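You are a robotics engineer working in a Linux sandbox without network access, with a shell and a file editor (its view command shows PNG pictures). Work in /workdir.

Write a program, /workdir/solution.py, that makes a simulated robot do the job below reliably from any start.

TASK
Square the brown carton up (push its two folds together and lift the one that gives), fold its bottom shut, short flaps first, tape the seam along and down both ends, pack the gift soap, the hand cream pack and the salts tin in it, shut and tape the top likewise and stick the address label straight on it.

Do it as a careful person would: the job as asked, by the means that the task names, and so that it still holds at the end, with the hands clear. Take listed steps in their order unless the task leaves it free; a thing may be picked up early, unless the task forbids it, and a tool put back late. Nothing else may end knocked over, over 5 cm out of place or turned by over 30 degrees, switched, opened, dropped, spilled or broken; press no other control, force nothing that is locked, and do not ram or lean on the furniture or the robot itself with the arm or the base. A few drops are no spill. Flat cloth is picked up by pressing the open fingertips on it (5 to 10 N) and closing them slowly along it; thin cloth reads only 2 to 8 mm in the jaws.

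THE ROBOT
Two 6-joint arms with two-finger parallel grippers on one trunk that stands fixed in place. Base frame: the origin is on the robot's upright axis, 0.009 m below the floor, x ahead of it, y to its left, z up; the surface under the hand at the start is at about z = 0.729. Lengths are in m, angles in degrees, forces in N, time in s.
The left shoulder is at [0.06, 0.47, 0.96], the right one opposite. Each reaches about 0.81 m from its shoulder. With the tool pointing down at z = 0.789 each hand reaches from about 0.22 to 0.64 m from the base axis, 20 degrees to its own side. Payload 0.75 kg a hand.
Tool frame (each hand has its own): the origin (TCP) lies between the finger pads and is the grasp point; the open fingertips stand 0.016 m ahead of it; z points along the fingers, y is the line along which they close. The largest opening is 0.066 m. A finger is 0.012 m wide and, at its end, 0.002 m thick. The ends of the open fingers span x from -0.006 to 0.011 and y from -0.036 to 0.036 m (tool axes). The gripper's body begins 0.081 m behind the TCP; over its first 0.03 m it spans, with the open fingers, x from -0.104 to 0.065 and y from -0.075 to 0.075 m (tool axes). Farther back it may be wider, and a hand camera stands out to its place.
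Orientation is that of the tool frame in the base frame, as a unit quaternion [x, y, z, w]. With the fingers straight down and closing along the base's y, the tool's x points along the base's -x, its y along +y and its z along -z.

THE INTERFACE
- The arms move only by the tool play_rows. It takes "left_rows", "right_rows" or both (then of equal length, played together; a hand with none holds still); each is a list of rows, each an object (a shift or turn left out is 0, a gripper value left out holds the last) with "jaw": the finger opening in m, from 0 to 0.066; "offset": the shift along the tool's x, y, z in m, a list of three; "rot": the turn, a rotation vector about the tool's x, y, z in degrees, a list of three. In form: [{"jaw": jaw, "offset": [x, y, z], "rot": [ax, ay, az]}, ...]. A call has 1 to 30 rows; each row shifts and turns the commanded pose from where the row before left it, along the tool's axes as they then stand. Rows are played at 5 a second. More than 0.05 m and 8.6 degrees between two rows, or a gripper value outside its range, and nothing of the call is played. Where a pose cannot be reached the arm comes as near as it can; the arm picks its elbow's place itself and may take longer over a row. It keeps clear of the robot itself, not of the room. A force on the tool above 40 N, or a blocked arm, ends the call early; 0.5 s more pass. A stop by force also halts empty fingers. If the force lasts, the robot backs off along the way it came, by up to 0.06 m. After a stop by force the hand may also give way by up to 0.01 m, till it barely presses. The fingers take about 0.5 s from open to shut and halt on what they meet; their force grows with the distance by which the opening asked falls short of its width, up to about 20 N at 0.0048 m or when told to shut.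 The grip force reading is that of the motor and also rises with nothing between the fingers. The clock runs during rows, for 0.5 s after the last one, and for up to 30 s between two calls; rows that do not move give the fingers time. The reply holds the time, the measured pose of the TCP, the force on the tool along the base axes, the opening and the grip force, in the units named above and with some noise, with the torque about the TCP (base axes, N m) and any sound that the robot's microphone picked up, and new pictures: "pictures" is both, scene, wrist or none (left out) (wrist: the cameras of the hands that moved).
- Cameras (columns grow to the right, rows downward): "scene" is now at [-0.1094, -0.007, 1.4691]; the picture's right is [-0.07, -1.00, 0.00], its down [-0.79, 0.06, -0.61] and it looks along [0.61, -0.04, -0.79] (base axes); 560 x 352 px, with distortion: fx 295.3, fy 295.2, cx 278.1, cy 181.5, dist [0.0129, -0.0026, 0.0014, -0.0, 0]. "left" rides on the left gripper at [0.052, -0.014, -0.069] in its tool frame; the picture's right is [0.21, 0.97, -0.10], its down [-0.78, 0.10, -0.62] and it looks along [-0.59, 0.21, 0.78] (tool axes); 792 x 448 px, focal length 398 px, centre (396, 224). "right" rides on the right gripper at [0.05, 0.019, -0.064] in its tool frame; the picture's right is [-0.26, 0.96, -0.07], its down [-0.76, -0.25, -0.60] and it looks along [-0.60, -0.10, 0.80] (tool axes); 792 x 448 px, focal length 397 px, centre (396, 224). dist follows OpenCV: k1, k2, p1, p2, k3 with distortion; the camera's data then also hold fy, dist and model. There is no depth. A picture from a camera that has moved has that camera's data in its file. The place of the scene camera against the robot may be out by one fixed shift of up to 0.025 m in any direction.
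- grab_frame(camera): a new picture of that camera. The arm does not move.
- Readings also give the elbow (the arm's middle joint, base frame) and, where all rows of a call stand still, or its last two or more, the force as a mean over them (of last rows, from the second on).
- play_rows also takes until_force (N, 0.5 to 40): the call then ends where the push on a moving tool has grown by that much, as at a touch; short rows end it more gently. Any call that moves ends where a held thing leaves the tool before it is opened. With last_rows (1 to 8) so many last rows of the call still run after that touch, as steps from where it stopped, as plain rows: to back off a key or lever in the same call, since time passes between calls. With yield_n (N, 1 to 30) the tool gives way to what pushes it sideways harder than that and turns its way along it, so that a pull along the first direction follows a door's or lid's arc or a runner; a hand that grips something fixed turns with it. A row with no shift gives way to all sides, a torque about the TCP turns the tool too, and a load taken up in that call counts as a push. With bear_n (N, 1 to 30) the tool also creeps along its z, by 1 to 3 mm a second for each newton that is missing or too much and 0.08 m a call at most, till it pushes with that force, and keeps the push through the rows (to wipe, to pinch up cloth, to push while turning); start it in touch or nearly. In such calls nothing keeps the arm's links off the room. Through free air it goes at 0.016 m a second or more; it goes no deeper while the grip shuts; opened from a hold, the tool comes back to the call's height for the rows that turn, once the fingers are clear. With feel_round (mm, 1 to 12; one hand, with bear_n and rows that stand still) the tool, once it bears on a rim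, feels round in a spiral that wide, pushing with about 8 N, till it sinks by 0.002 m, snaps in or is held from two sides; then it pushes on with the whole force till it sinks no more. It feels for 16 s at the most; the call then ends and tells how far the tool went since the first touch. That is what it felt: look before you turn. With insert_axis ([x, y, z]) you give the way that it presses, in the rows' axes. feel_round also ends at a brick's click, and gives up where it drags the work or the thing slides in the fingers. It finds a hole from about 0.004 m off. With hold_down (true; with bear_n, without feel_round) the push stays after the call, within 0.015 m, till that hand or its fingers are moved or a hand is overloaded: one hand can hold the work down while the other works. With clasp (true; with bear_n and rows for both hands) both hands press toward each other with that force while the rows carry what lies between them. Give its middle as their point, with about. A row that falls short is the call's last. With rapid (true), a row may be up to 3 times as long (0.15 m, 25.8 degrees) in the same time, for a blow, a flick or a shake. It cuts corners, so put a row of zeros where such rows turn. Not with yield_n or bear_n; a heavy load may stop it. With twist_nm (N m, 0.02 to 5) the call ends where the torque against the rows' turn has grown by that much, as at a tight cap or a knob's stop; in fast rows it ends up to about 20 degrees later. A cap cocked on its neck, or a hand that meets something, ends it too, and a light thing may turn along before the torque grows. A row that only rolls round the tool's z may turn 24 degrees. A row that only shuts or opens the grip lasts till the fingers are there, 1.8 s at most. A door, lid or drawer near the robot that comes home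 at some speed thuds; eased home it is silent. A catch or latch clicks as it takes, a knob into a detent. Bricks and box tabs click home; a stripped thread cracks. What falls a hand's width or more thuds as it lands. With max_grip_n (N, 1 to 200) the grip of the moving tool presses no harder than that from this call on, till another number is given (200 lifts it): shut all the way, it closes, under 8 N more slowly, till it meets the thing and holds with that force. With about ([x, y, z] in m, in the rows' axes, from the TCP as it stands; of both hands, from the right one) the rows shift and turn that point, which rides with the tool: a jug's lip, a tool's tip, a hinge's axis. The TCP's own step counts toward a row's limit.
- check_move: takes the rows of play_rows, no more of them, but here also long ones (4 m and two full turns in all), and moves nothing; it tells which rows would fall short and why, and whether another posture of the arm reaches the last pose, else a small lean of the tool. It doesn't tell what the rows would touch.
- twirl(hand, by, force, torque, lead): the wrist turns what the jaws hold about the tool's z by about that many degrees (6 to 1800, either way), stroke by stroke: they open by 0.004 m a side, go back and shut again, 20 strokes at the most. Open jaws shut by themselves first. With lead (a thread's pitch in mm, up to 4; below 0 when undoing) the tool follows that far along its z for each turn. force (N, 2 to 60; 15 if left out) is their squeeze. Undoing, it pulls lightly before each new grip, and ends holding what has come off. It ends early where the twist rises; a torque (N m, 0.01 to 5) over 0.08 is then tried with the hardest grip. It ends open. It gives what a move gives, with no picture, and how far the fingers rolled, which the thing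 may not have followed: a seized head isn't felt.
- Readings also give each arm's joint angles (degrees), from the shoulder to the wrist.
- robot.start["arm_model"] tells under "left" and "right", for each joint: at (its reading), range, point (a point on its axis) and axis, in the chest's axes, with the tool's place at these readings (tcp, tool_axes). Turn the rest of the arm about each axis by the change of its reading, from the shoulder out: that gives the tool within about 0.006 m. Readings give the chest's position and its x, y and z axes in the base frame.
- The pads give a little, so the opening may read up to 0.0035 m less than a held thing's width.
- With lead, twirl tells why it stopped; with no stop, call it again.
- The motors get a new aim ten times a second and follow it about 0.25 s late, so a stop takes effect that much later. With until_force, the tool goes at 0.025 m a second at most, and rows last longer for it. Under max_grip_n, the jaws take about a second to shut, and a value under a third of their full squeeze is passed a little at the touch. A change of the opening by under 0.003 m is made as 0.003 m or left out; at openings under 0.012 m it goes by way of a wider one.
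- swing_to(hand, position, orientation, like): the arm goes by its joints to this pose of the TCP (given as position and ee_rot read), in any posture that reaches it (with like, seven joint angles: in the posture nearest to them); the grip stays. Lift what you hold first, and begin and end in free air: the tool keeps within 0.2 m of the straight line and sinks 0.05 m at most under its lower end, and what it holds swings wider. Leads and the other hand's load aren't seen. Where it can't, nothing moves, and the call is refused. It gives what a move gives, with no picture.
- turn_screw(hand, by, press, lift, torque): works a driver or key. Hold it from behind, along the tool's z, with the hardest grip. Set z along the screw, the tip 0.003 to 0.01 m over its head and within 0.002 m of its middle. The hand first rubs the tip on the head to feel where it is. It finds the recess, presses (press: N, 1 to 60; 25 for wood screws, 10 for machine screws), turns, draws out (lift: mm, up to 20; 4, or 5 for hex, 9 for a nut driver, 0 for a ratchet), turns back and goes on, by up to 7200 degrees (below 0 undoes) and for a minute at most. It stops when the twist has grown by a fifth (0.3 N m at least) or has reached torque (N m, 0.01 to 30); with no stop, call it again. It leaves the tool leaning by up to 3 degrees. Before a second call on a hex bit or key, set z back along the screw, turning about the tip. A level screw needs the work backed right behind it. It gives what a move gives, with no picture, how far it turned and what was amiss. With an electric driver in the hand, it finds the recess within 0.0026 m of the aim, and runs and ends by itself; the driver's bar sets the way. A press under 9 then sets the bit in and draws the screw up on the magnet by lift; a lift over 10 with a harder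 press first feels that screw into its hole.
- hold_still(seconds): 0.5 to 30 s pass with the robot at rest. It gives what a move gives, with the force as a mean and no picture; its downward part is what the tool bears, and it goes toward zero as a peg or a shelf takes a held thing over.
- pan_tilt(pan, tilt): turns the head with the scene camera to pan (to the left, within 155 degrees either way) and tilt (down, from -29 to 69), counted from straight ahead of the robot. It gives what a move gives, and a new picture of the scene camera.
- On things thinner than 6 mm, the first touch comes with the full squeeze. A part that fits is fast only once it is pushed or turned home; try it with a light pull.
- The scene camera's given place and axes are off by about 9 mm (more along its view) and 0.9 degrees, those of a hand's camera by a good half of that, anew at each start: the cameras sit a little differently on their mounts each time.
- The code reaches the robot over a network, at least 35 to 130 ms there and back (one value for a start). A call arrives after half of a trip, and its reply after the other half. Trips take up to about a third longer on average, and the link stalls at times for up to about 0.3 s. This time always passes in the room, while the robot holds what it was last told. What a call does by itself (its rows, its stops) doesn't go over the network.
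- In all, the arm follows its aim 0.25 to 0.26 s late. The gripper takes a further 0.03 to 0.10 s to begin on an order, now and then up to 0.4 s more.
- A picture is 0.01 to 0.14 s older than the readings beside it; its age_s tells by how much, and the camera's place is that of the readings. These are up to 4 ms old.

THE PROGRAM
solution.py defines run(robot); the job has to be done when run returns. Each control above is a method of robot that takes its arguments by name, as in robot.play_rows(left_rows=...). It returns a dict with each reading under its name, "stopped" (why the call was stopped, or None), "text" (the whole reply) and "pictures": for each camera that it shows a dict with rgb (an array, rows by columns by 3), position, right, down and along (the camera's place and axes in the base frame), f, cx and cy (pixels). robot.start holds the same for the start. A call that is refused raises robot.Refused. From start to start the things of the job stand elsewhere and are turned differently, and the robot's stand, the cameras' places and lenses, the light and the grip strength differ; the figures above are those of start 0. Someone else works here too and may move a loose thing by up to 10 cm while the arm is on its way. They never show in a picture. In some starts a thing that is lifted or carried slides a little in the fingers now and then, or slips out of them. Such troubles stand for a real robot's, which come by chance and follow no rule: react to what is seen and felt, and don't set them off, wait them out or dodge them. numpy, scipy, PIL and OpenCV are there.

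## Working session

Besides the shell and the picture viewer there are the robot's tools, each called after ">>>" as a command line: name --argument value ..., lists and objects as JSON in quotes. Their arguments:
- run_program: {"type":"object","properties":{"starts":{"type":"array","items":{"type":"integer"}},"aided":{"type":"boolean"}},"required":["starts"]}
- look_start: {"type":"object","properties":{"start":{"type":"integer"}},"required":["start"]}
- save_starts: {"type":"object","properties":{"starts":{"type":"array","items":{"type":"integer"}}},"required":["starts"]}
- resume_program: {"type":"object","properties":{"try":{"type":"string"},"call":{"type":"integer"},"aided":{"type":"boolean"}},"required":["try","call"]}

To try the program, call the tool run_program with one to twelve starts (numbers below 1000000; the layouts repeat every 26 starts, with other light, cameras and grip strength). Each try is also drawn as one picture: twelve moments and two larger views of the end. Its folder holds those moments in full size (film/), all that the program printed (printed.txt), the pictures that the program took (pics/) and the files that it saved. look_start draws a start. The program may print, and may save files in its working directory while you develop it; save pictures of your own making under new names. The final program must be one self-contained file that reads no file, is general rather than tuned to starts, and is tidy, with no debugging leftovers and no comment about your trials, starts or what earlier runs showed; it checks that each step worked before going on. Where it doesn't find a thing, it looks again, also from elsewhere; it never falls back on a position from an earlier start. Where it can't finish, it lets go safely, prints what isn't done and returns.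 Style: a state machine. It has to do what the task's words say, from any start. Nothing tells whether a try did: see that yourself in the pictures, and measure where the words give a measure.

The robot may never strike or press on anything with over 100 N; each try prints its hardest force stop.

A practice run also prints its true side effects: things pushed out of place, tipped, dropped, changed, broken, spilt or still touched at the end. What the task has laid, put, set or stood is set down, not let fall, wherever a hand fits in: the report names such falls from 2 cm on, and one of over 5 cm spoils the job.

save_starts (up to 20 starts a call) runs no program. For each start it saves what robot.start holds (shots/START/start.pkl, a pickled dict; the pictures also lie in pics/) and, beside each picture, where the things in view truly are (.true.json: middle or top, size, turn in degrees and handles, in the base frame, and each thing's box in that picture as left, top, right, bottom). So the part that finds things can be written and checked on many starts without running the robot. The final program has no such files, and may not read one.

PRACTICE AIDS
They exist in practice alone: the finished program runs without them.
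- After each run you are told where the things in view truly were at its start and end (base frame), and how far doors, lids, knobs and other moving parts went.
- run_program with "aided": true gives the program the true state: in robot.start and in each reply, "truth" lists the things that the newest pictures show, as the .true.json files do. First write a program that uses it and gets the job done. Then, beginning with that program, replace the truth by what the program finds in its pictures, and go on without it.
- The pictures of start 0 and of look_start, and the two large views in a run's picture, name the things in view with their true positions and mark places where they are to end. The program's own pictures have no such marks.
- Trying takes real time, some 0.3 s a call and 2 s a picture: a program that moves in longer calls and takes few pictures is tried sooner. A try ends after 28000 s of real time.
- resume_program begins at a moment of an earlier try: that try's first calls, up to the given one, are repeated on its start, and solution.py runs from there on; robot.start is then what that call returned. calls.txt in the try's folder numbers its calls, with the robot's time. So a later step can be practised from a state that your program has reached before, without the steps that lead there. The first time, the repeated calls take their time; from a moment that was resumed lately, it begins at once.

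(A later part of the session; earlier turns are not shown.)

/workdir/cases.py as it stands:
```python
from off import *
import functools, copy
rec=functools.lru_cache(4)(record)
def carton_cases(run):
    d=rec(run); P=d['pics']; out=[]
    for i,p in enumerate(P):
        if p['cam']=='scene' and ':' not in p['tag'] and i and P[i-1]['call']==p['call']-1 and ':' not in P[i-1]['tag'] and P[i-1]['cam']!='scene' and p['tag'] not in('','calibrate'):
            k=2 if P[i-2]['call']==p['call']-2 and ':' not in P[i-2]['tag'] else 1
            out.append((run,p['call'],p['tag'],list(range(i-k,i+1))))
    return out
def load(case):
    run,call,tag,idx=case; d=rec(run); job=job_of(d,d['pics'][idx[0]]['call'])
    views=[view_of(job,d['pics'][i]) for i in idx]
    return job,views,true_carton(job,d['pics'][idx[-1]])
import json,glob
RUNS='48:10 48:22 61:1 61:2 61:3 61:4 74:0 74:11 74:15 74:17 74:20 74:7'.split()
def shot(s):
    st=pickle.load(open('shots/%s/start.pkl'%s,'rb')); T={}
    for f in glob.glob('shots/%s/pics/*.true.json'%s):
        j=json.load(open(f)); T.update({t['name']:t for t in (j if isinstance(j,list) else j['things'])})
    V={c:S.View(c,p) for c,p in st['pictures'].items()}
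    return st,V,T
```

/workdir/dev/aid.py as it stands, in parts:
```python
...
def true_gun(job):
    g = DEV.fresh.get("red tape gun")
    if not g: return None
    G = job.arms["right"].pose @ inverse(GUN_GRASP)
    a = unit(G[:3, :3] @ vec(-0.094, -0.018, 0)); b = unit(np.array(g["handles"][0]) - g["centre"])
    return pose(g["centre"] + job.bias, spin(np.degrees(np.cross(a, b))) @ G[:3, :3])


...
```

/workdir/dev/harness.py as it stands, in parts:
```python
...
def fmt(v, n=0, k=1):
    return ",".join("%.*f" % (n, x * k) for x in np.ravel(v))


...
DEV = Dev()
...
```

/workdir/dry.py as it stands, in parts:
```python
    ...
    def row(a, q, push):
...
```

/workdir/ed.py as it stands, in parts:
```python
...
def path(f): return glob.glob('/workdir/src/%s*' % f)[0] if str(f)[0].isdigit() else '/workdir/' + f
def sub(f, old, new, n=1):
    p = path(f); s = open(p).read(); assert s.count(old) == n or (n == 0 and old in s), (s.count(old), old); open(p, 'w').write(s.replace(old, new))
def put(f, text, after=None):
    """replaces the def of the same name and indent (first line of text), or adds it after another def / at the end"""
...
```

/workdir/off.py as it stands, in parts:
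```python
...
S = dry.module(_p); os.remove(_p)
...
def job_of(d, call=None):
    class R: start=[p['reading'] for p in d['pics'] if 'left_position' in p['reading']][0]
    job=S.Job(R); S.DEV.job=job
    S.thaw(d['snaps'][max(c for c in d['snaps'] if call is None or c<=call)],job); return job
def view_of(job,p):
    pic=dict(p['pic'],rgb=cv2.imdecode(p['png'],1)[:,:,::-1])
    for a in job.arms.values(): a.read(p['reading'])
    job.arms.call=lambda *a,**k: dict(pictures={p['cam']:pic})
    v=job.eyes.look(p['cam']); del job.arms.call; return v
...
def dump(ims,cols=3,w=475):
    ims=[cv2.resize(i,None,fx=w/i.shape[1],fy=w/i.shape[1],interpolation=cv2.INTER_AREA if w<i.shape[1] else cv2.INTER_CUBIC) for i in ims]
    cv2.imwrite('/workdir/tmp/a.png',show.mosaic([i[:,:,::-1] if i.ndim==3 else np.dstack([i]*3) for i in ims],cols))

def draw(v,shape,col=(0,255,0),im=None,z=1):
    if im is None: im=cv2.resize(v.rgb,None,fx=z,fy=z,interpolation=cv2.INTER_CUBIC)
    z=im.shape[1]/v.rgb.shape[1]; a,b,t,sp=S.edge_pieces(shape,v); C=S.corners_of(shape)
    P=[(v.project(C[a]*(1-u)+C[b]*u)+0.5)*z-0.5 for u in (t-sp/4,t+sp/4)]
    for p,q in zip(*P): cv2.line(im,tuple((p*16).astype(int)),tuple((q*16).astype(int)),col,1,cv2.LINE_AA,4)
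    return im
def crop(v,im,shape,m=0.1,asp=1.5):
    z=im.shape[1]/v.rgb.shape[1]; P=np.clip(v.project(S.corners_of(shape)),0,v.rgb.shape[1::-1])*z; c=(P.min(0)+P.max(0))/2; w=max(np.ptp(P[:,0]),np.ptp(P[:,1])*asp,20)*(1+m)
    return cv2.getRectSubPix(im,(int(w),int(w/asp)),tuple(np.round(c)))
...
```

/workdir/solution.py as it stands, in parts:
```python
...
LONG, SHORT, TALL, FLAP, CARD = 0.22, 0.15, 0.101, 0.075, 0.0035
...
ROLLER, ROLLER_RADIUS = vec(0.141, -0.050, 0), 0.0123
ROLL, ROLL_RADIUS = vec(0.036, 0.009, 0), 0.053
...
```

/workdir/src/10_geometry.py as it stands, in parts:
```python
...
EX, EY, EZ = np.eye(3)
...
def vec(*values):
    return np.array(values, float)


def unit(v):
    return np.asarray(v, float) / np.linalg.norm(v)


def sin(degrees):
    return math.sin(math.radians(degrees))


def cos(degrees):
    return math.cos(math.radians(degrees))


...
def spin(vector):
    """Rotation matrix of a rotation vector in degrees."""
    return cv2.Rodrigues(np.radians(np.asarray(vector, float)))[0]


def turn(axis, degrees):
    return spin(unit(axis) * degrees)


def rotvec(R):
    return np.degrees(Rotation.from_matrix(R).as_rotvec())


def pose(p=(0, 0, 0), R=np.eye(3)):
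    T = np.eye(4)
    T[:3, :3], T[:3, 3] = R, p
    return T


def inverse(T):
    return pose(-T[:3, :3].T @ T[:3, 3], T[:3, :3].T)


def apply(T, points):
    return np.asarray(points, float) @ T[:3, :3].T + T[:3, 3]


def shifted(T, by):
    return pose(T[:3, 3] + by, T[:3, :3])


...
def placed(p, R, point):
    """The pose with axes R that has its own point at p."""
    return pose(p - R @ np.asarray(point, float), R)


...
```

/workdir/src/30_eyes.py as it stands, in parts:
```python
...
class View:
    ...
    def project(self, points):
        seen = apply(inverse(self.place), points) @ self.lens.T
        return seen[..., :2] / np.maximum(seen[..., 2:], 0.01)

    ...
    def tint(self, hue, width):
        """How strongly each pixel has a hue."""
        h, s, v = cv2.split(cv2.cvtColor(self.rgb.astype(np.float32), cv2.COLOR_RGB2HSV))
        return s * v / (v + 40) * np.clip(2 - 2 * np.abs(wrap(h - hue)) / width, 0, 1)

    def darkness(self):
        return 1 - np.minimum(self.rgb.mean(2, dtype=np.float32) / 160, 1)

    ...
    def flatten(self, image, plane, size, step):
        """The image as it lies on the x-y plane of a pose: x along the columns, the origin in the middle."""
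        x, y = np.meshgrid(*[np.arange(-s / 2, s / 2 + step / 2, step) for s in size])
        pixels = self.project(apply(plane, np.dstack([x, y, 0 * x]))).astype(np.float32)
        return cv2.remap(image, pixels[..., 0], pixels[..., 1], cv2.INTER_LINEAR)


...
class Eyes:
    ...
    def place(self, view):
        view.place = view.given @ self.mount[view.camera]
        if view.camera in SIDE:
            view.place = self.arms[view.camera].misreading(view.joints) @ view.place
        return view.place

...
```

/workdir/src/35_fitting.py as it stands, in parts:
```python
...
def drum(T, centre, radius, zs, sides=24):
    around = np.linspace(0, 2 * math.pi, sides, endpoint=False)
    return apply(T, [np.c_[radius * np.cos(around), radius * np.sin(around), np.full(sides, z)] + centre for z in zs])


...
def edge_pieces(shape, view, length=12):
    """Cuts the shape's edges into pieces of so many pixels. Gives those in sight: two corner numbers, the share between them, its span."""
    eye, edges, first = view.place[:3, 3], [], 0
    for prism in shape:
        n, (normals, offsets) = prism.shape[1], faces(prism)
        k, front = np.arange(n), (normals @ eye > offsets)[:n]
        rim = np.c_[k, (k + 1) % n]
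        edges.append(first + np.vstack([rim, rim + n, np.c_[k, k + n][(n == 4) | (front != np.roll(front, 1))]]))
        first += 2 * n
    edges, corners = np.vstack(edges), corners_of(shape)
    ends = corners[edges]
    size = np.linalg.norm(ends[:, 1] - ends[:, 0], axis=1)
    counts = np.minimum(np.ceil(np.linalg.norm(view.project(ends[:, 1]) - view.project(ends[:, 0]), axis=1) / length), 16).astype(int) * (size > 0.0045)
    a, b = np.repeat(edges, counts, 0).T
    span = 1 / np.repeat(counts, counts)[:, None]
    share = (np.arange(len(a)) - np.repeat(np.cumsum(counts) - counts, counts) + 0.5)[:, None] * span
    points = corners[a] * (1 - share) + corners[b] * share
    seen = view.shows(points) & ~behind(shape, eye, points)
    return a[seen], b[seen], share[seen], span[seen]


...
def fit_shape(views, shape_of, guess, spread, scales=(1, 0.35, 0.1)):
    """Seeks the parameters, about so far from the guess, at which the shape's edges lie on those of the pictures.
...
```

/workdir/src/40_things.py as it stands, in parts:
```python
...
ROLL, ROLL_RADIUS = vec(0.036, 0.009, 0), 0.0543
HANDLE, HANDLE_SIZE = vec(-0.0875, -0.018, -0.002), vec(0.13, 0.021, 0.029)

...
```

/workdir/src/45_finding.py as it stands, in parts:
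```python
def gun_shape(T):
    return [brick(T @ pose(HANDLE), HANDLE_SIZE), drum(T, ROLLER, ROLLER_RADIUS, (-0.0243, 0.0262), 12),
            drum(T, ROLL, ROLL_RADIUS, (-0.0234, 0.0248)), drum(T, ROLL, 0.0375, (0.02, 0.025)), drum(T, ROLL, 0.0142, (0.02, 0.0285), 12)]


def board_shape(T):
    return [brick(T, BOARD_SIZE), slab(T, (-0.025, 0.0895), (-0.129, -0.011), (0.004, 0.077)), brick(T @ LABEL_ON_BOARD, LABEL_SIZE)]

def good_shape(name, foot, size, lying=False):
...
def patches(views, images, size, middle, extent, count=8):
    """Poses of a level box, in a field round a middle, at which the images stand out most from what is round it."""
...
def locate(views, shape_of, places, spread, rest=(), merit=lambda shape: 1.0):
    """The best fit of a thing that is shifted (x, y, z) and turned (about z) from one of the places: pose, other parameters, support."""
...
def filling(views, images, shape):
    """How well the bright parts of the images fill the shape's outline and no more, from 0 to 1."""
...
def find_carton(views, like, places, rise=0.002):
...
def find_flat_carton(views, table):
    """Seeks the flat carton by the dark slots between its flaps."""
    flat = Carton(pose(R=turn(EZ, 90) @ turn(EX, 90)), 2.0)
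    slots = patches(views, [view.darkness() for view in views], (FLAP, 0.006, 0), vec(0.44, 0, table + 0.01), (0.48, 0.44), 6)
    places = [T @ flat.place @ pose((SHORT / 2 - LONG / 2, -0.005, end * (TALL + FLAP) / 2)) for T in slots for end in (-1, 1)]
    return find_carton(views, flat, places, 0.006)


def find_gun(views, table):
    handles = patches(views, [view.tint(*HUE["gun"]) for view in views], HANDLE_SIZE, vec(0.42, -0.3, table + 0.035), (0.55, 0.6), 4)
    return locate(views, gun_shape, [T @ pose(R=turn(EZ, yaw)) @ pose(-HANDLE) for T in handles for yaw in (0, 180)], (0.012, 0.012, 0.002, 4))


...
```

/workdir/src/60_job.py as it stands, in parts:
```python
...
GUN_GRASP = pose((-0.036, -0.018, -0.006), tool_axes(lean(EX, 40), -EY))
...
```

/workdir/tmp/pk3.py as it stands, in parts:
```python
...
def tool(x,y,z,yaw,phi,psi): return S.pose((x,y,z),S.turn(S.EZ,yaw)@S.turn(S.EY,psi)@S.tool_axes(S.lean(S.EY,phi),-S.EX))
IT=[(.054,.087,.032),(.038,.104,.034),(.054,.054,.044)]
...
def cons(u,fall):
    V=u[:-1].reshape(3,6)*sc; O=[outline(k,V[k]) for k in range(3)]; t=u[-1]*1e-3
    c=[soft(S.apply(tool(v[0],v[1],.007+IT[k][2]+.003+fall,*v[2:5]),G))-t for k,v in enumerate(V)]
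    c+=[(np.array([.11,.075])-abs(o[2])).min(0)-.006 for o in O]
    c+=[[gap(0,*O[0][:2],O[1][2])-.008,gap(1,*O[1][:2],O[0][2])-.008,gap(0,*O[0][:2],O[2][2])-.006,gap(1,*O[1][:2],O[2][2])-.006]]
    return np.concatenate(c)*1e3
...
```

```bash
cd /workdir && ./py - <<'E'
from ed import *
sub(45,'''    slots = patches(views, [view.darkness() for view in views], (FLAP''','''    lines = [cv2.morphologyEx(view.darkness(), cv2.MORPH_TOPHAT, np.ones((15, 15))) for view in views]
    slots = patches(views, lines, (FLAP''')
put(45,'''def find_held_gun(views, tool, in_hand):
    """The gun's pose in the hand, where it slides along the pads, droops, and gives a little against them."""
    grip = GUN_GRASP[:3, 3]
    held = lambda x: inverse(GUN_GRASP) @ placed(grip + x[:3], spin(x[3:]), grip)
    before = GUN_GRASP @ in_hand
    guess = np.r_[apply(before, grip) - grip, rotvec(before[:3, :3])] * (1, 0.5, 1, 0.5, 1, 0.7)
    x, support = fit_shape(views, lambda x: gun_shape(tool @ held(x)), guess, (0.003, 0.001, 0.003, 1.5, 4, 3), (1, 0.35, 0.12, 0.04))
    return held(x), support
''','find_gun')
E
cat > t5.py <<'E'
from cases import *
ims=[]
for r in ('74:7','74:15','74:20','74:3'):
    d=rec(r); job,V,T=load(carton_cases(r)[6]); off=S.find_carton(V,T,[T.place])[0].middle-T.middle; off[2]=0
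    E=[];H=None
    for p in d['pics']:
        if p['tag']=='take_gun': H=S.inverse(S.GUN_GRASP)
        if p['tag']=='tape:held':
            job=job_of(d,p['call']); v=view_of(job,p); tool=job.arms['right'].pose
            S.DEV.fresh={k:p['truth'][k] for k in p['fresh']}; G=S.shifted(S.true_gun(job),off)
            H,s=S.find_held_gun([v],tool,H); D=S.inverse(G)@tool@H
            E.append(np.r_[(S.apply(D,S.ROLLER)-S.ROLLER)*1e3,S.rotvec(D[:3,:3]),s*10])
            if len(E) in(1,20): ims.append(draw(v,S.gun_shape(tool@H)))
    print(r,'mean',S.fmt(np.mean(E,0),1),'sd',S.fmt(np.std(E,0),1),'min',S.fmt(np.min(E,0)),'max',S.fmt(np.max(E,0)))
dump(ims,4,390)
E
./py t5.py
```

```text
74:7 mean -38.8,-11.2,73.3,1.6,-30.2,-3.8,3.5 sd 8.9,12.4,13.7,1.9,5.5,4.5,0.7 min -63,-29,29,-2,-51,-11,2 max -15,21,99,7,-14,8,6
74:15 mean 1.2,2.1,-2.2,1.1,0.3,1.1,7.5 sd 0.9,1.6,2.3,0.8,0.7,0.5,0.6 min -1,-1,-7,-0,-2,0,6 max 4,6,2,4,2,3,9
74:20 mean -29.2,-9.0,56.8,4.8,-21.5,-2.4,4.2 sd 9.8,11.0,19.9,2.8,9.0,3.7,0.6 min -57,-29,22,-1,-50,-10,3 max -9,13,106,10,-9,6,7
74:3 mean 0.8,1.5,-2.5,1.2,0.5,0.2,8.0 sd 0.7,1.4,2.2,0.6,0.6,0.4,0.5 min -1,-4,-6,0,-1,-1,7 max 3,5,2,3,2,1,9
```

View /workdir/tmp/a.png

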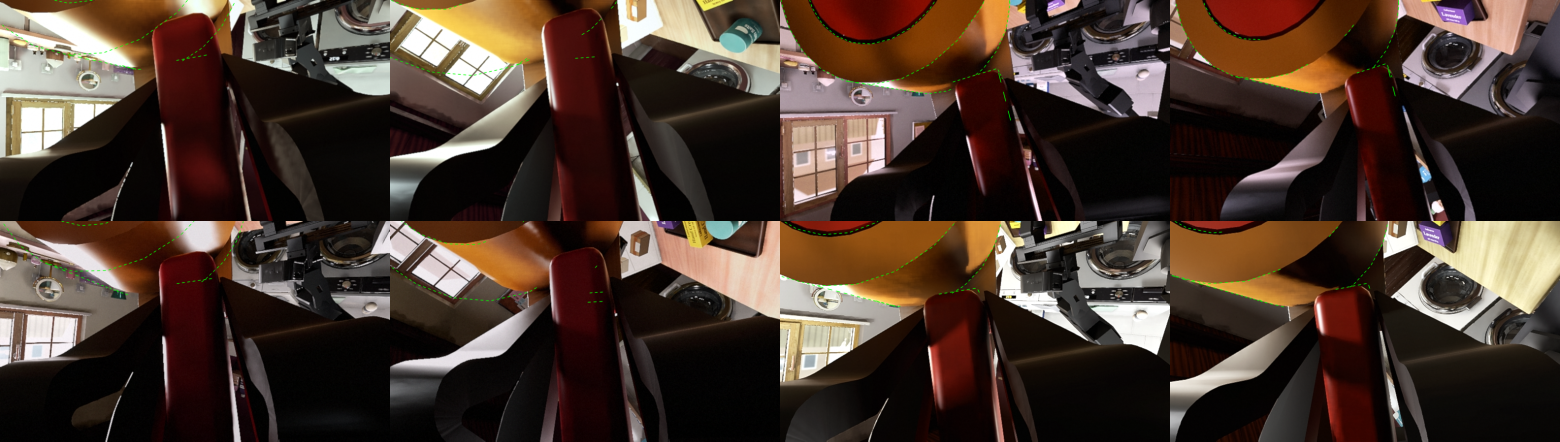

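```bash
cd /workdir && ./py - <<'E'
from ed import *
put(45,'''def gun_shape(T):
    angles = np.radians(np.add.outer((0, 90, 180, 270), (10, 45, 80)).ravel())
    outward = np.c_[0 * angles, np.cos(angles), np.sin(angles)]
    section = HANDLE + np.sign(outward) * (HANDLE_SIZE / 2 - HANDLE_ROUNDING) + HANDLE_ROUNDING * outward
    return [apply(T, [section + end * HANDLE_SIZE * EX for end in (-0.5, 0.5)]), drum(T, ROLLER, ROLLER_RADIUS, (-0.0243, 0.0262), 12),
            drum(T, ROLL, ROLL_RADIUS, (-0.0234, 0.0248)), drum(T, ROLL, 0.0375, (0.02, 0.025)), drum(T, ROLL, 0.0142, (0.02, 0.0285), 12)]
''')
sub(40,"HANDLE, HANDLE_SIZE = vec(-0.0875, -0.018, -0.002), vec(0.13, 0.021, 0.029)","HANDLE, HANDLE_SIZE, HANDLE_ROUNDING = vec(-0.0875, -0.018, 0), vec(0.13, 0.022, 0.03), 0.005")
E
./py - <<'E'
from cases import *
ims=[];E=[]
H0,Z0=S.HANDLE.copy(),S.HANDLE_SIZE.copy()
for r in RUNS:
    d=rec(r); job=job_of(d,75); S.HANDLE,S.HANDLE_SIZE,S.HANDLE_ROUNDING=H0,Z0,.005
    P=[p for p in d['pics'] if p['tag']=='calibrate'][1:]; V=[view_of(job,p) for p in P]; G=S.find_gun(V,job.table)[0]
    def f(x):
        S.HANDLE,S.HANDLE_SIZE,S.HANDLE_ROUNDING=H0+x[:3],Z0+x[3:6],.005+x[6]; return S.gun_shape(G)
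    x,s=S.fit_shape(V,f,np.zeros(7),[.003]*6+[.001],(1,.5,.5,.3,.3,.2)); E.append(np.r_[x,G[2,3]-job.table]*1e3)
print(S.fmt(np.median(E,0),1),S.fmt(np.std(E,0),1)); f(np.median(E,0)/1e3)
for r in ('74:7','74:20'):
    d=rec(r); job,V,T=load(carton_cases(r)[6]); off=S.find_carton(V,T,[T.place])[0].middle-T.middle; off[2]=0
    for p in [p for p in d['pics'] if p['tag'] in('take_gun:','tape:aside','tape:taped')][:5]:
        job=job_of(d,p['call']); v=view_of(job,p); S.DEV.fresh=p['truth']; G=S.shifted(S.true_gun(job),off); sh=S.gun_shape(G)
        if v.camera=='right': v.hidden*=0
        ims.append(crop(v,draw(v,sh,z=4),sh,.3,1.77) if v.camera=='scene' else draw(v,sh))
    del ims[-4]
dump(ims,4,390)
E
```

```text
-0.1,-0.1,0.1,-1.1,-0.4,2.1,-0.2,36.9 0.2,0.2,0.6,0.6,0.3,0.5,0.2,0.3
```

View /workdir/tmp/a.png

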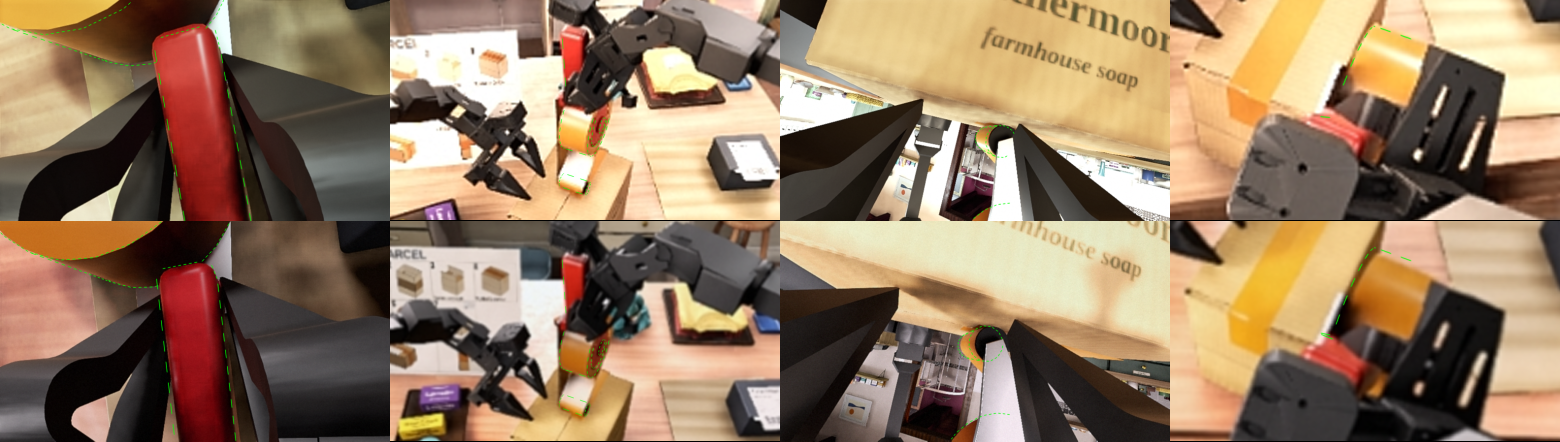

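```bash
cd /workdir && ./py - <<'E'
from ed import *
sub(40,"vec(0.13, 0.022, 0.03), 0.005","vec(0.129, 0.0216, 0.032), 0.0048")
E
sed -i 's/H,s=S.find_held_gun/v.hidden*=0; H,s=S.find_held_gun/' t5.py; ./py t5.py
```

```text
74:7 mean -40.7,2.2,-10.7,2.9,-3.8,0.5,2.6 sd 10.8,26.6,47.4,1.7,11.6,8.7,0.6 min -62,-54,-133,-1,-21,-18,2 max -14,43,49,7,22,15,5
74:15 mean 1.1,2.0,-2.3,0.9,0.3,1.0,7.5 sd 0.8,1.4,2.4,0.6,0.7,0.3,0.4 min -0,-0,-7,-0,-1,0,7 max 3,5,2,2,2,2,8
74:20 mean -55.4,13.4,-3.3,2.4,-7.9,4.3,3.1 sd 24.5,22.5,60.7,1.7,22.2,7.3,0.4 min -99,-25,-139,-2,-37,-8,2 max -10,57,73,5,41,19,5
74:3 mean 0.4,0.6,-0.4,1.7,-0.0,0.0,7.5 sd 0.9,1.4,2.6,0.6,0.5,0.5,0.3 min -1,-2,-7,1,-1,-1,7 max 3,4,6,3,1,1,8
```

View /workdir/tmp/a.png

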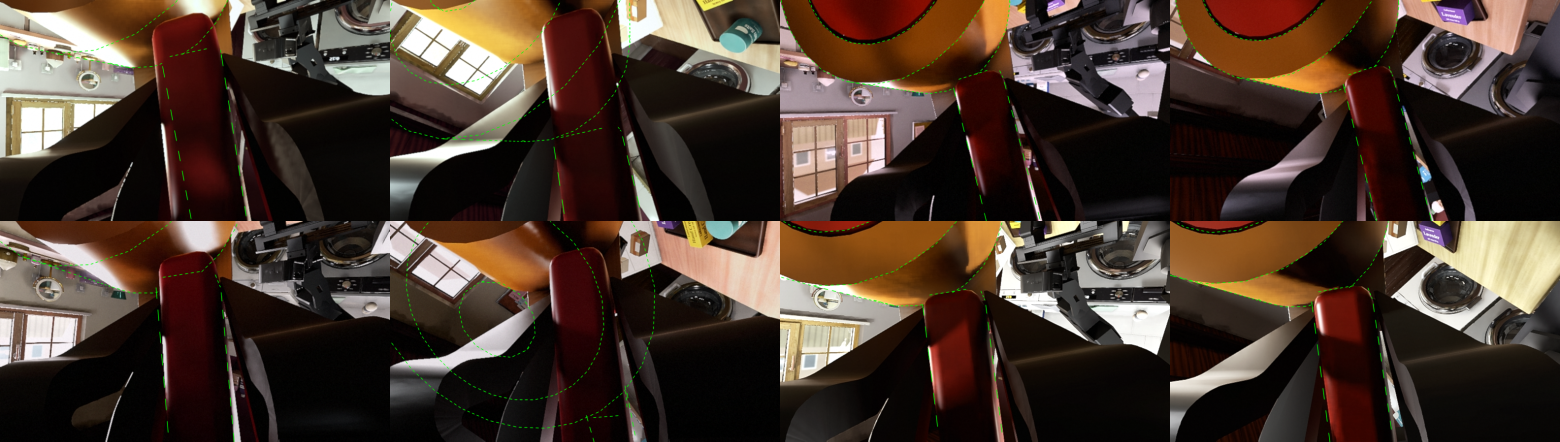

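```bash
cd /workdir && ./py - <<'E'
from ed import *
sub(35,'''    size = np.linalg.norm(ends[:, 1] - ends[:, 0], axis=1)
    counts = np.minimum(np.ceil(np.linalg.norm(view.project(ends[:, 1]) - view.project(ends[:, 0]), axis=1) / length), 16).astype(int) * (size > 0.0045)
''','''    size, pixels = (np.linalg.norm(pair[:, 1] - pair[:, 0], axis=1) for pair in (ends, view.project(ends)))
    counts = np.minimum(np.ceil(pixels / length), 16).astype(int) * ((size > 0.0045) | (pixels > 8))
''')
E
cat > t5.py <<'E'
from cases import *
ims=[]
for r in ('74:7','74:15','74:20','74:3'):
    d=rec(r); job,V,T=load(carton_cases(r)[6]); off=S.find_carton(V,T,[T.place])[0].middle-T.middle; off[2]=0
    E=[];H=None;X=[]
    for p in d['pics']:
        if p['tag']=='take_gun': H=None
        if p['tag']=='tape:held':
            job=job_of(d,p['call']); v=view_of(job,p); tool=job.arms['right'].pose
            S.DEV.fresh={k:p['truth'][k] for k in p['fresh']}; G=S.shifted(S.true_gun(job),off)
            B=S.GUN_GRASP@S.inverse(tool)@G; g=S.GUN_GRASP[:3,3]; X.append(np.r_[(S.apply(B,g)-g)*1e3,S.rotvec(B[:3,:3])])
            if H is None: H=S.inverse(tool)@G
            v.hidden*=0; H,s=S.find_held_gun([v],tool,H); D=S.inverse(G)@tool@H
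            E.append(np.r_[(S.apply(D,S.ROLLER)-S.ROLLER)*1e3,S.rotvec(D[:3,:3]),s*10])
            if len(E) in(1,20): ims.append(draw(v,S.gun_shape(tool@H)))
    print(r,'mean',S.fmt(np.mean(E,0),1),'sd',S.fmt(np.std(E,0),1),'min',S.fmt(np.min(E,0)),'max',S.fmt(np.max(E,0)),'true',S.fmt(X[0]),S.fmt(np.min(X,0)),S.fmt(np.max(X,0)))
dump(ims,4,390)
E
./py t5.py
```

```text
74:7 mean -1.5,-0.8,-2.0,2.8,-0.5,-0.4,6.5 sd 1.7,3.2,8.0,2.1,2.6,1.0,0.6 min -4,-5,-33,-3,-4,-2,5 max 5,9,9,5,10,3,8 true 9,-2,2,-2,10,0 7,-2,0,-2,9,-7 12,-0,3,-2,11,5
74:15 mean 1.1,2.0,-2.3,1.0,0.3,1.0,7.3 sd 0.8,1.4,2.5,0.6,0.7,0.3,0.3 min -0,-0,-8,-0,-1,0,7 max 3,5,2,2,2,2,8 true 3,3,0,-0,0,-1 3,-0,-4,-1,-0,-7 13,3,3,0,6,2
74:20 mean -1.6,2.5,-6.1,3.4,1.3,0.4,6.8 sd 7.2,5.5,17.1,1.0,4.3,1.9,1.3 min -33,-4,-88,1,-2,-2,3 max 4,28,7,5,22,9,8 true 4,-0,-3,-2,12,0 2,-3,-6,-3,11,-7 7,0,-2,-2,13,6
74:3 mean 0.3,0.6,-0.1,1.7,-0.1,0.0,7.2 sd 0.9,1.4,2.6,0.5,0.5,0.5,0.3 min -1,-2,-7,0,-1,-1,6 max 4,5,6,3,1,1,8 true -1,-0,-3,-0,1,-1 -1,-1,-3,-1,-0,-6 5,1,1,0,5,3
```

```bash
cd /workdir && ./py - <<'E'
from cases import *
for r in ('74:15','74:20','74:3','74:7'):
  d=rec(r); last={}
  for p in d['pics']:
    for n in ('gift soap','hand cream pack','salts tin','order tray','tape board'):
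        if n in p['fresh']:
            t=p['truth'][n]; c=np.array(t['centre'])
            if n in last and np.linalg.norm(c-last[n][0])>0.003 and last[n][0][2]<0.76 and abs(last[n][0][1])>0.2: print(r,n[:6],last[n][1],'->',p['call'],p['tag'],S.fmt(c-last[n][0],0,1e3),t.get('yaw'),last[n][2],t.get('tilt'))
            last[n]=(c,'%d %s'%(p['call'],p['tag']),t.get('yaw'))
E
./lg 74:3 170 'salts|gift|hand ' | cut -c1-110; ./lg 74:20 170 'gift' | cut -c1-110
```

```text
74:15 salts  342 pack:hover -> 345 pack:shut -6,-1,0 41.0 43.0 0
74:15 salts  345 pack:shut -> 347 pack:up -3,2,85 41.0 41.0 1
74:15 gift s 377 pack:shut -> 379 pack:up 0,1,90 -169.0 -169.0 1
74:15 hand c 401 pack:high -> 404 pack:hover -25,46,0 24.0 23.0 0
74:15 hand c 404 pack:hover -> 407 pack:shut 2,-6,1 21.0 24.0 90
74:20 salts  359 pack:shut -> 361 pack:up -2,0,87 -114.0 -113.0 1
74:20 gift s 390 pack:hover -> 393 pack:shut 7,1,8 -82.0 -82.0 22
74:20 gift s 393 pack:shut -> 395 pack:up -11,0,-8 -82.0 -82.0 0
74:20 hand c 426 pack:shut -> 428 pack:up -3,2,87 -77.0 -77.0 1
74:3 salts  353 pack:shut -> 355 pack:up -3,1,85 159.0 159.0 1
74:3 gift s 382 pack:shut -> 384 pack:up -2,1,84 -167.0 -167.0 1
74:3 hand c 415 pack:shut -> 417 pack:up 0,1,84 -11.0 -11.0 0
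74:7 salts  347 pack:shut -> 349 pack:up -2,0,90 -55.0 -55.0 0
74:7 gift s 376 pack:shut -> 378 pack:up -3,3,86 -161.0 -161.0 1
74:7 hand c 405 pack:shut -> 407 pack:up -3,0,89 -147.0 -147.0 1
353 salts shut hand 7,-0,24 box -26,325 foot 5 tilt 0 j55.0
355 salts up hand 7,-0,23 box -29,325 foot 89 tilt 1 j55.0
360 salts in hand 7,-0,25 box -70,-42 foot 51 tilt 0 j54.7
363 salts down hand 7,1,24 box -74,-42 foot 8 tilt 0 j54.7
368 salts left hand 98,-35,181 box -77,-41 foot 8 tilt 0 j65.9
382 gift  shut hand 15,1,11 box -77,451 foot 5 tilt 0 j53.1
384 gift  up hand 15,1,10 box -79,451 foot 88 tilt 1 j53.1
391 gift  in hand 13,-1,18 box 42,-27 foot 21 tilt 33 j53.1
394 gift  down hand 15,-1,12 box 45,-26 foot 7 tilt 7 j53.1
399 gift  left hand 93,20,179 box 47,-27 foot 8 tilt 0 j65.0
415 hand  shut hand 12,-2,18 box -61,385 foot 5 tilt 0 j34.2
417 hand  up hand 11,-1,19 box -62,386 foot 90 tilt 0 j34.2
422 hand  in hand 3,-1,25 box -10,-34 foot 12 tilt 57 j34.2
425 hand  down hand -6,-1,4 box -7,-35 foot 4 tilt 55 j34.2
430 hand  left hand 66,0,160 box -7,-35 foot 4 tilt 55 j65.9
642 TROUBLE lay_label:1114 move:315 play:300 Trouble('right hand out of reach, approached as far as the arm ca
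393 gift  shut hand 19,6,14 box 61,333 foot 5 tilt 22 j57.4
395 gift  up hand 60,2,85 box 51,329 foot 5 tilt 0 j25.6
401 gift  in hand 294,194,-95 box 51,329 foot 5 tilt 0 j0.0
404 gift  down hand 273,191,-135 box 51,329 foot 5 tilt 0 j0.0
409 gift  left hand 352,211,29 box 51,329 foot 5 tilt 0 j66.0
```

```bash
cd /workdir && ls *.py | tr '\n' ' '; grep -l -i "soap" *.py; for s in 7 15 20; do ./lg 74:$s 170 ' (in|left) hand' | cut -c1-80; done; ./py mos.py 74:3/423/190,130,200,130 74:3/392/190,130,200,130 74:3/361/190,130,200,130 -c 3 -s 2.5
```

```text
cases.py clear.py dq.py dry.py ed.py mk.py mos.py off.py rec.py show.py solution.py t1.py t2.py t3.py t4.py t5.py trk.py solution.py
354 salts in hand 5,-4,23 box -74,-41 foot 53 tilt 0 j55.0
362 salts left hand 97,-30,182 box -80,-39 foot 7 tilt 0 j66.0
383 gift  in hand 12,-5,21 box 44,-32 foot 16 tilt 53 j55.5
391 gift  left hand 94,19,177 box 48,-28 foot 7 tilt 0 j65.5
412 hand  in hand 15,-5,10 box -22,-20 foot 55 tilt 0 j34.0
420 hand  left hand 95,-4,177 box -20,-19 foot 3 tilt 4 j66.0
355 salts in hand 6,-5,29 box -77,-43 foot 46 tilt 1 j49.6
363 salts left hand 99,-28,190 box -82,-42 foot 7 tilt 0 j65.5
385 gift  in hand 25,-7,0 box 32,-14 foot 56 tilt 1 j54.6
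393 gift  left hand 111,6,168 box 29,-14 foot 3 tilt 4 j65.5
414 hand  in hand 397,151,-121 box -78,406 foot 4 tilt 90 j0.0
422 hand  left hand 459,149,10 box -78,406 foot 4 tilt 90 j65.5
370 salts in hand 8,-4,20 box -70,-38 foot 54 tilt 0 j51.6
378 salts left hand 102,-28,182 box -76,-36 foot 7 tilt 0 j63.6
401 gift  in hand 294,194,-95 box 51,329 foot 5 tilt 0 j0.0
409 gift  left hand 352,211,29 box 51,329 foot 5 tilt 0 j66.0
434 hand  in hand 22,-5,13 box -24,-18 foot 49 tilt 1 j33.0
442 hand  left hand 99,-1,174 box -23,-15 foot 4 tilt 4 j66.0Traceback (most recent call last):
  File "/workdir/mos.py", line 16, in <module>
    f = 792 * a.s / im.shape[1]; im = cv2.resize(im, None, fx=f, fy=f, interpolation=cv2.INTER_AREA if f < 1 else cv2.INTER_CUBIC)
                                      ~~~~~~~~~~^^^^^^^^^^^^^^^^^^^^^^^^^^^^^^^^^^^^^^^^^^^^^^^^^^^^^^^^^^^^^^^^^^^^^^^^^^^^^^^^^^
cv2.error: OpenCV(4.12.0) /io/opencv/modules/imgproc/src/resize.cpp:4208: error: (-215:Assertion failed) !ssize.empty() in function 'resize'
```

```bash
cd /workdir && cat tmp/pk3.py; grep -n "crop" mos.py | head -3
```

```text
from off import *
from scipy.optimize import minimize
def box(x,y,z,n=2): return np.array([[a,b,c] for a in np.linspace(*x,n) for b in y for c in z])
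M=np.array([[x,y,z] for x,z in ((-.114,-.117),(-.104,-.096),(-.094,-.1),(-.085,-.105),(-.075,-.11),(-.066,-.114),(-.05,-.12)) for y in(-.022,.022)])
G=np.vstack([box((-.02,.02),(-.075,.075),(-.097,-.078)),box((-.035,.025),(-.03,.03),(-.14,-.097)),M,
  box((.04,.065),(-.033,.005),(-.09,-.065)),np.array([[.03*S.cos(a),.03*S.sin(a),z] for a in range(0,360,45) for z in np.linspace(-.22,-.14,9)])])
def clearp(p):
    h=np.minimum(0.11-abs(p[:,0]),0.075-abs(p[:,1])); v=p[:,2]-0.1795
    return np.where(v<0,h,np.where(h>0,np.hypot(h,v),v))
def soft(p):
    h=np.minimum(0.11-abs(p[:,0]),0.075-abs(p[:,1])); v=p[:,2]-0.1795
    return np.maximum(h,v)
def tool(x,y,z,yaw,phi,psi): return S.pose((x,y,z),S.turn(S.EZ,yaw)@S.turn(S.EY,psi)@S.tool_axes(S.lean(S.EY,phi),-S.EX))
IT=[(.054,.087,.032),(.038,.104,.034),(.054,.054,.044)]
def outline(k,v):
    x,y,yaw,phi,psi,off=v; w,l,h=IT[k]; R=S.turn(S.EZ,yaw)[:2,:2]; c=np.array([x,y])+R@[-(h/2+.003)*S.sin(psi),-off*(k<2)]
    t=np.linspace(-1,1,7); P=np.array([[S.cos(a),S.sin(a)] for a in range(0,360,20)]) if k==2 else np.vstack([np.c_[t,t*0+s] for s in(-1,1)]+[np.c_[t*0+s,t] for s in(-1,1)])
    return c,R,(P*[w/2,l/2])@R.T+c
def gap(k,c,R,P):
    b=abs((P-c)@R)-np.array(IT[k][:2])/2; return (np.linalg.norm(np.maximum(b,0),axis=1)+np.minimum(b.max(1),0)).min()
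sc=np.array([1e-3,1e-3,1,1,1,1e-3])
def cons(u,fall):
    V=u[:-1].reshape(3,6)*sc; O=[outline(k,V[k]) for k in range(3)]; t=u[-1]*1e-3
    c=[soft(S.apply(tool(v[0],v[1],.007+IT[k][2]+.003+fall,*v[2:5]),G))-t for k,v in enumerate(V)]
    c+=[(np.array([.11,.075])-abs(o[2])).min(0)-.006 for o in O]
    c+=[[gap(0,*O[0][:2],O[1][2])-.008,gap(1,*O[1][:2],O[0][2])-.008,gap(0,*O[0][:2],O[2][2])-.006,gap(1,*O[1][:2],O[2][2])-.006]]
    return np.concatenate(c)*1e3
if __name__=='__main__':
  rng=np.random.default_rng(0); res=[]
  for i in range(40):
    xs=rng.permutation([-50,0,55]); u=np.r_[np.ravel([[x,30,-x*.6+rng.normal()*25,28,0,10] for x in xs]),0]
    r=minimize(lambda u:-u[-1]+2e-4*(u[:-1].reshape(3,6)[:,3:]**2).sum(),u,method='SLSQP',bounds=[(-90,90),(-50,50),(-90,90),(0,40),(-12,12),(0,15)]*3+[(-50,50)],constraints=dict(type='ineq',fun=cons,args=(0.012,)),options=dict(maxiter=60))
    if cons(r.x,.012).min()>-.3: res.append(r.x)
  for u in sorted(res,key=lambda u:-u[-1])[:10]: print('%.1f'%u[-1],' | '.join(S.fmt(v) for v in u[:-1].reshape(3,6)))
7:    r, calls, *crop = w.split('/')
14:        if crop or p['cam'] == 'scene':
15:            x0, y0, x1, y1 = map(int, (crop or ['160,90,424,239'])[0].split(',')); im = im[y0:y1, x0:x1]
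```

```bash
cd /workdir && cat > tmp/pk4.py <<'E'
import sys; sys.path[:0]=['/workdir','/workdir/tmp']
from pk3 import *
import pk3
pk3.IT[:]=[(.055,.088,.032),(.038,.106,.034),(.055,.055,.044)]
for fall,off in ((0.002,8),(0.002,0),(0.007,8),(0.007,0),(0.007,-6)):
    u=np.r_[-50,31,32,31,0,off,15,26,29,25,0,off,70,36,-37,35,0,0,0.]
    r=minimize(lambda u:-u[-1]+1e-4*(u[:-1].reshape(3,6)[:,3:]**2).sum()-.02*sum(np.sort(cons(u,fall)[k*len(G):(k+1)*len(G)])[0] for k in range(3)),u,method='SLSQP',bounds=[(-90,90),(-50,50),(-90,90),(0,40),(0,0),(off,off)]*3+[(-50,50)],constraints=dict(type='ineq',fun=cons,args=(fall,)),options=dict(maxiter=80))
    c=cons(r.x,fall); print(fall,off,S.fmt([c[k*len(G):(k+1)*len(G)].min()+r.x[-1] for k in range(3)],1),' | '.join(S.fmt([-v[0],-v[1],v[2]-90,v[3]]) for v in r.x[:-1].reshape(3,6)))
E
./py tmp/pk4.py; ./py mos.py 74:3/423,426,392,395,364/200,100,360,230 74:7/387/200,100,360,230 -c 3 -s 0.6
```

```text
0.002 8 2.9,2.9,10.4 49,-17,-62,26 | -11,-20,-62,28 | -60,-39,-130,36
0.002 0 1.8,1.8,10.8 49,-13,-61,24 | -13,-13,-61,24 | -59,-39,-129,35
0.007 8 3.3,3.3,9.9 51,-21,-60,28 | -12,-21,-60,26 | -61,-39,-130,35
0.007 0 1.8,1.8,10.6 49,-13,-61,24 | -13,-13,-61,24 | -59,-39,-129,35
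0.007 -6 1.1,0.4,11.2 49,-12,-61,23 | -15,-8,-60,21 | -58,-39,-129,35
```

View /workdir/tmp/a.png

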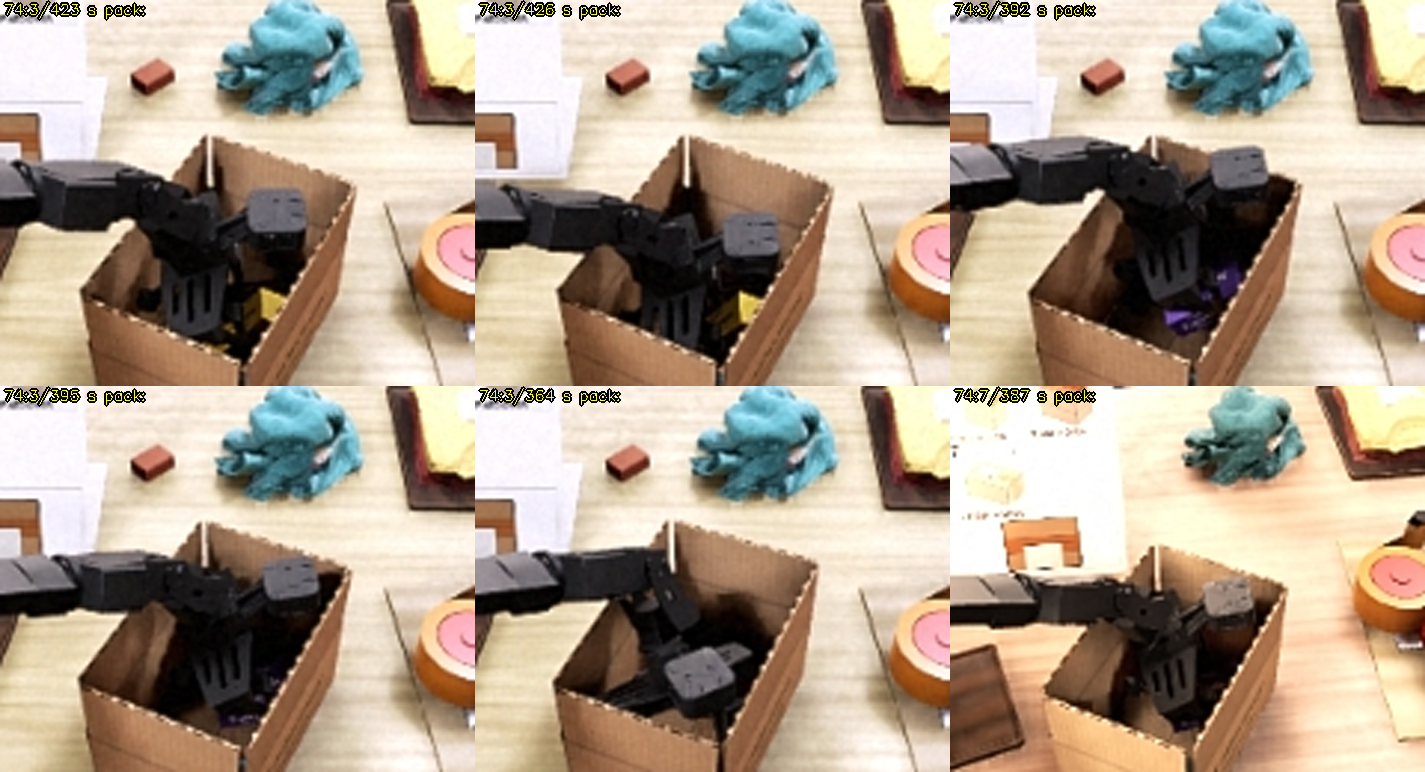

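```bash
cd /workdir && grep -n -i -E "calibrate|survey|DRY|Aid|state" dry.py | cut -c1-260; cat mk.py | sed -n 1,60p | grep -n -i -E "final|harness|dry" | cut -c1-220
./py - <<'E'
from cases import *
for r in ('74:7','74:15','74:20','74:3'):
    d=rec(r); o=[]
    for p in d['pics']:
        if p['tag'] in('pack:hover','pack:high'):
            job=job_of(d,p['call']); v=view_of(job,p); n=[n for n in S.BERTHS if n not in job.packed][0]; g=job.goods[n]; tints=[v.tint(*S.HUE[n])]
            foot=S.shifted(g.place,-g.size[2]/2*S.EZ)
            P,_,s=S.locate([v],lambda T:S.good_shape(n,T,g.size),[foot],(.004,.004,.001,2))
            o.append('%s %.0f/%.0f |'%(S.fmt((P-foot)[:3,3],0,1e3),100*s,100*S.filling([v],tints,S.good_shape(n,P,g.size))))
    print(r,*o)
ims=[]
for r in ('74:7','74:15','74:20','74:3'):
  d=rec(r)
  for c in carton_cases(r):
    if c[2]=='check_tape':
        job,V,T=load(c); C=S.find_carton(V,T,[T.place])[0]; V+=[view_of(job,d['pics'][c[3][-1]+k]) for k in (1,2)]
        top=C.top(); row=[]
        for v in V:
            parts=[]
            for P,sz in ((top@S.pose((-.1135,0,-.04),S.turn(S.EY,-90)),.08),(top,.227),(top@S.pose((.1135,0,-.04),S.turn(S.EY,90)),.08)):
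                parts.append(v.flatten(v.rgb*(v.hidden==0)[...,None],P,(sz,.15),.002)*(S.unit(v.place[:3,3]-P[:3,3])@P[:3,2]>0.15))
            row.append(np.hstack(parts))
        ims.append(np.hstack(row))
dump(ims,1,980)
E
```

```text
1:"""dry run of solution.py against a kinematic mock; python dry.py [first last]: all layouts"""
19:        def calibrate(self):
26:        S.Job.calibrate = calibrate
27:    for k, v in vars(S.Aid).items():
39:        if abs(q[4]) < 12 and d[3] > 7 or d.max() > 25: worst.setdefault((job.state, a.hand[0], 'sing'), '%d:%s' % (S.DEV.calls, S.fmt(q)))
40:        if S.joint_margin(q) < 5: worst.setdefault((job.state, a.hand[0], 'lim'), '%d:%s' % (S.DEV.calls, S.fmt(q)))
45:                if (name, job.state) in (('gun', 'take_gun'), ('gun', 'return_gun'), ('gun', 'tape')) or name == 'table' and k < 2: continue
47:                if c < (0.008 if name == 'platform' else -0.003) and c < near.get((job.state, a.hand[0], name), [1])[0]: near[job.state, a.hand[0], name] = c, k, S.DEV.calls
69:    os.chdir('/workdir/tmp'); S.DRY = True
76:        print('dry', start if not run else '', S.DEV.calls, S.DEV.job.state, *['%s %s %s %s;' % (*k, v) for k, v in worst.items()], *[l[-150:] for l in bad[:1]])
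2:"""mk.py [-r RUN[:start] CALL|STATE] [-f FIRST] [-s STOP,..] [--final] [--dry] extra...: builds solution.py from src/*.py (+ dev/harness.py + dev/extra.py)"""
5:ap.add_argument('--final', action='store_true'); ap.add_argument('--dry', action='store_true'); ap.add_argument('extra', nargs='*'); a = ap.parse_args()
7:if a.final:
10:    s += open('/workdir/dev/harness.py').read() + 'STOP = %r\nFIRST = %r\nRESUME = None\n' % (a.s.split(','), a.f)
28:if a.dry:
29:    import dry; dry.main(*([a.r[0], call] if a.r else []))
74:7 2,-0,1 95/94 | 3,-2,0 76/93 | -4,-2,-0 90/88 | 1,0,-1 92/93 | 3,1,1 98/95 | 1,-0,0 94/96 |Traceback (most recent call last):
  File "<stdin>", line 9, in <module>
TypeError: unsupported operand type(s) for -: 'NoneType' and 'float'
```

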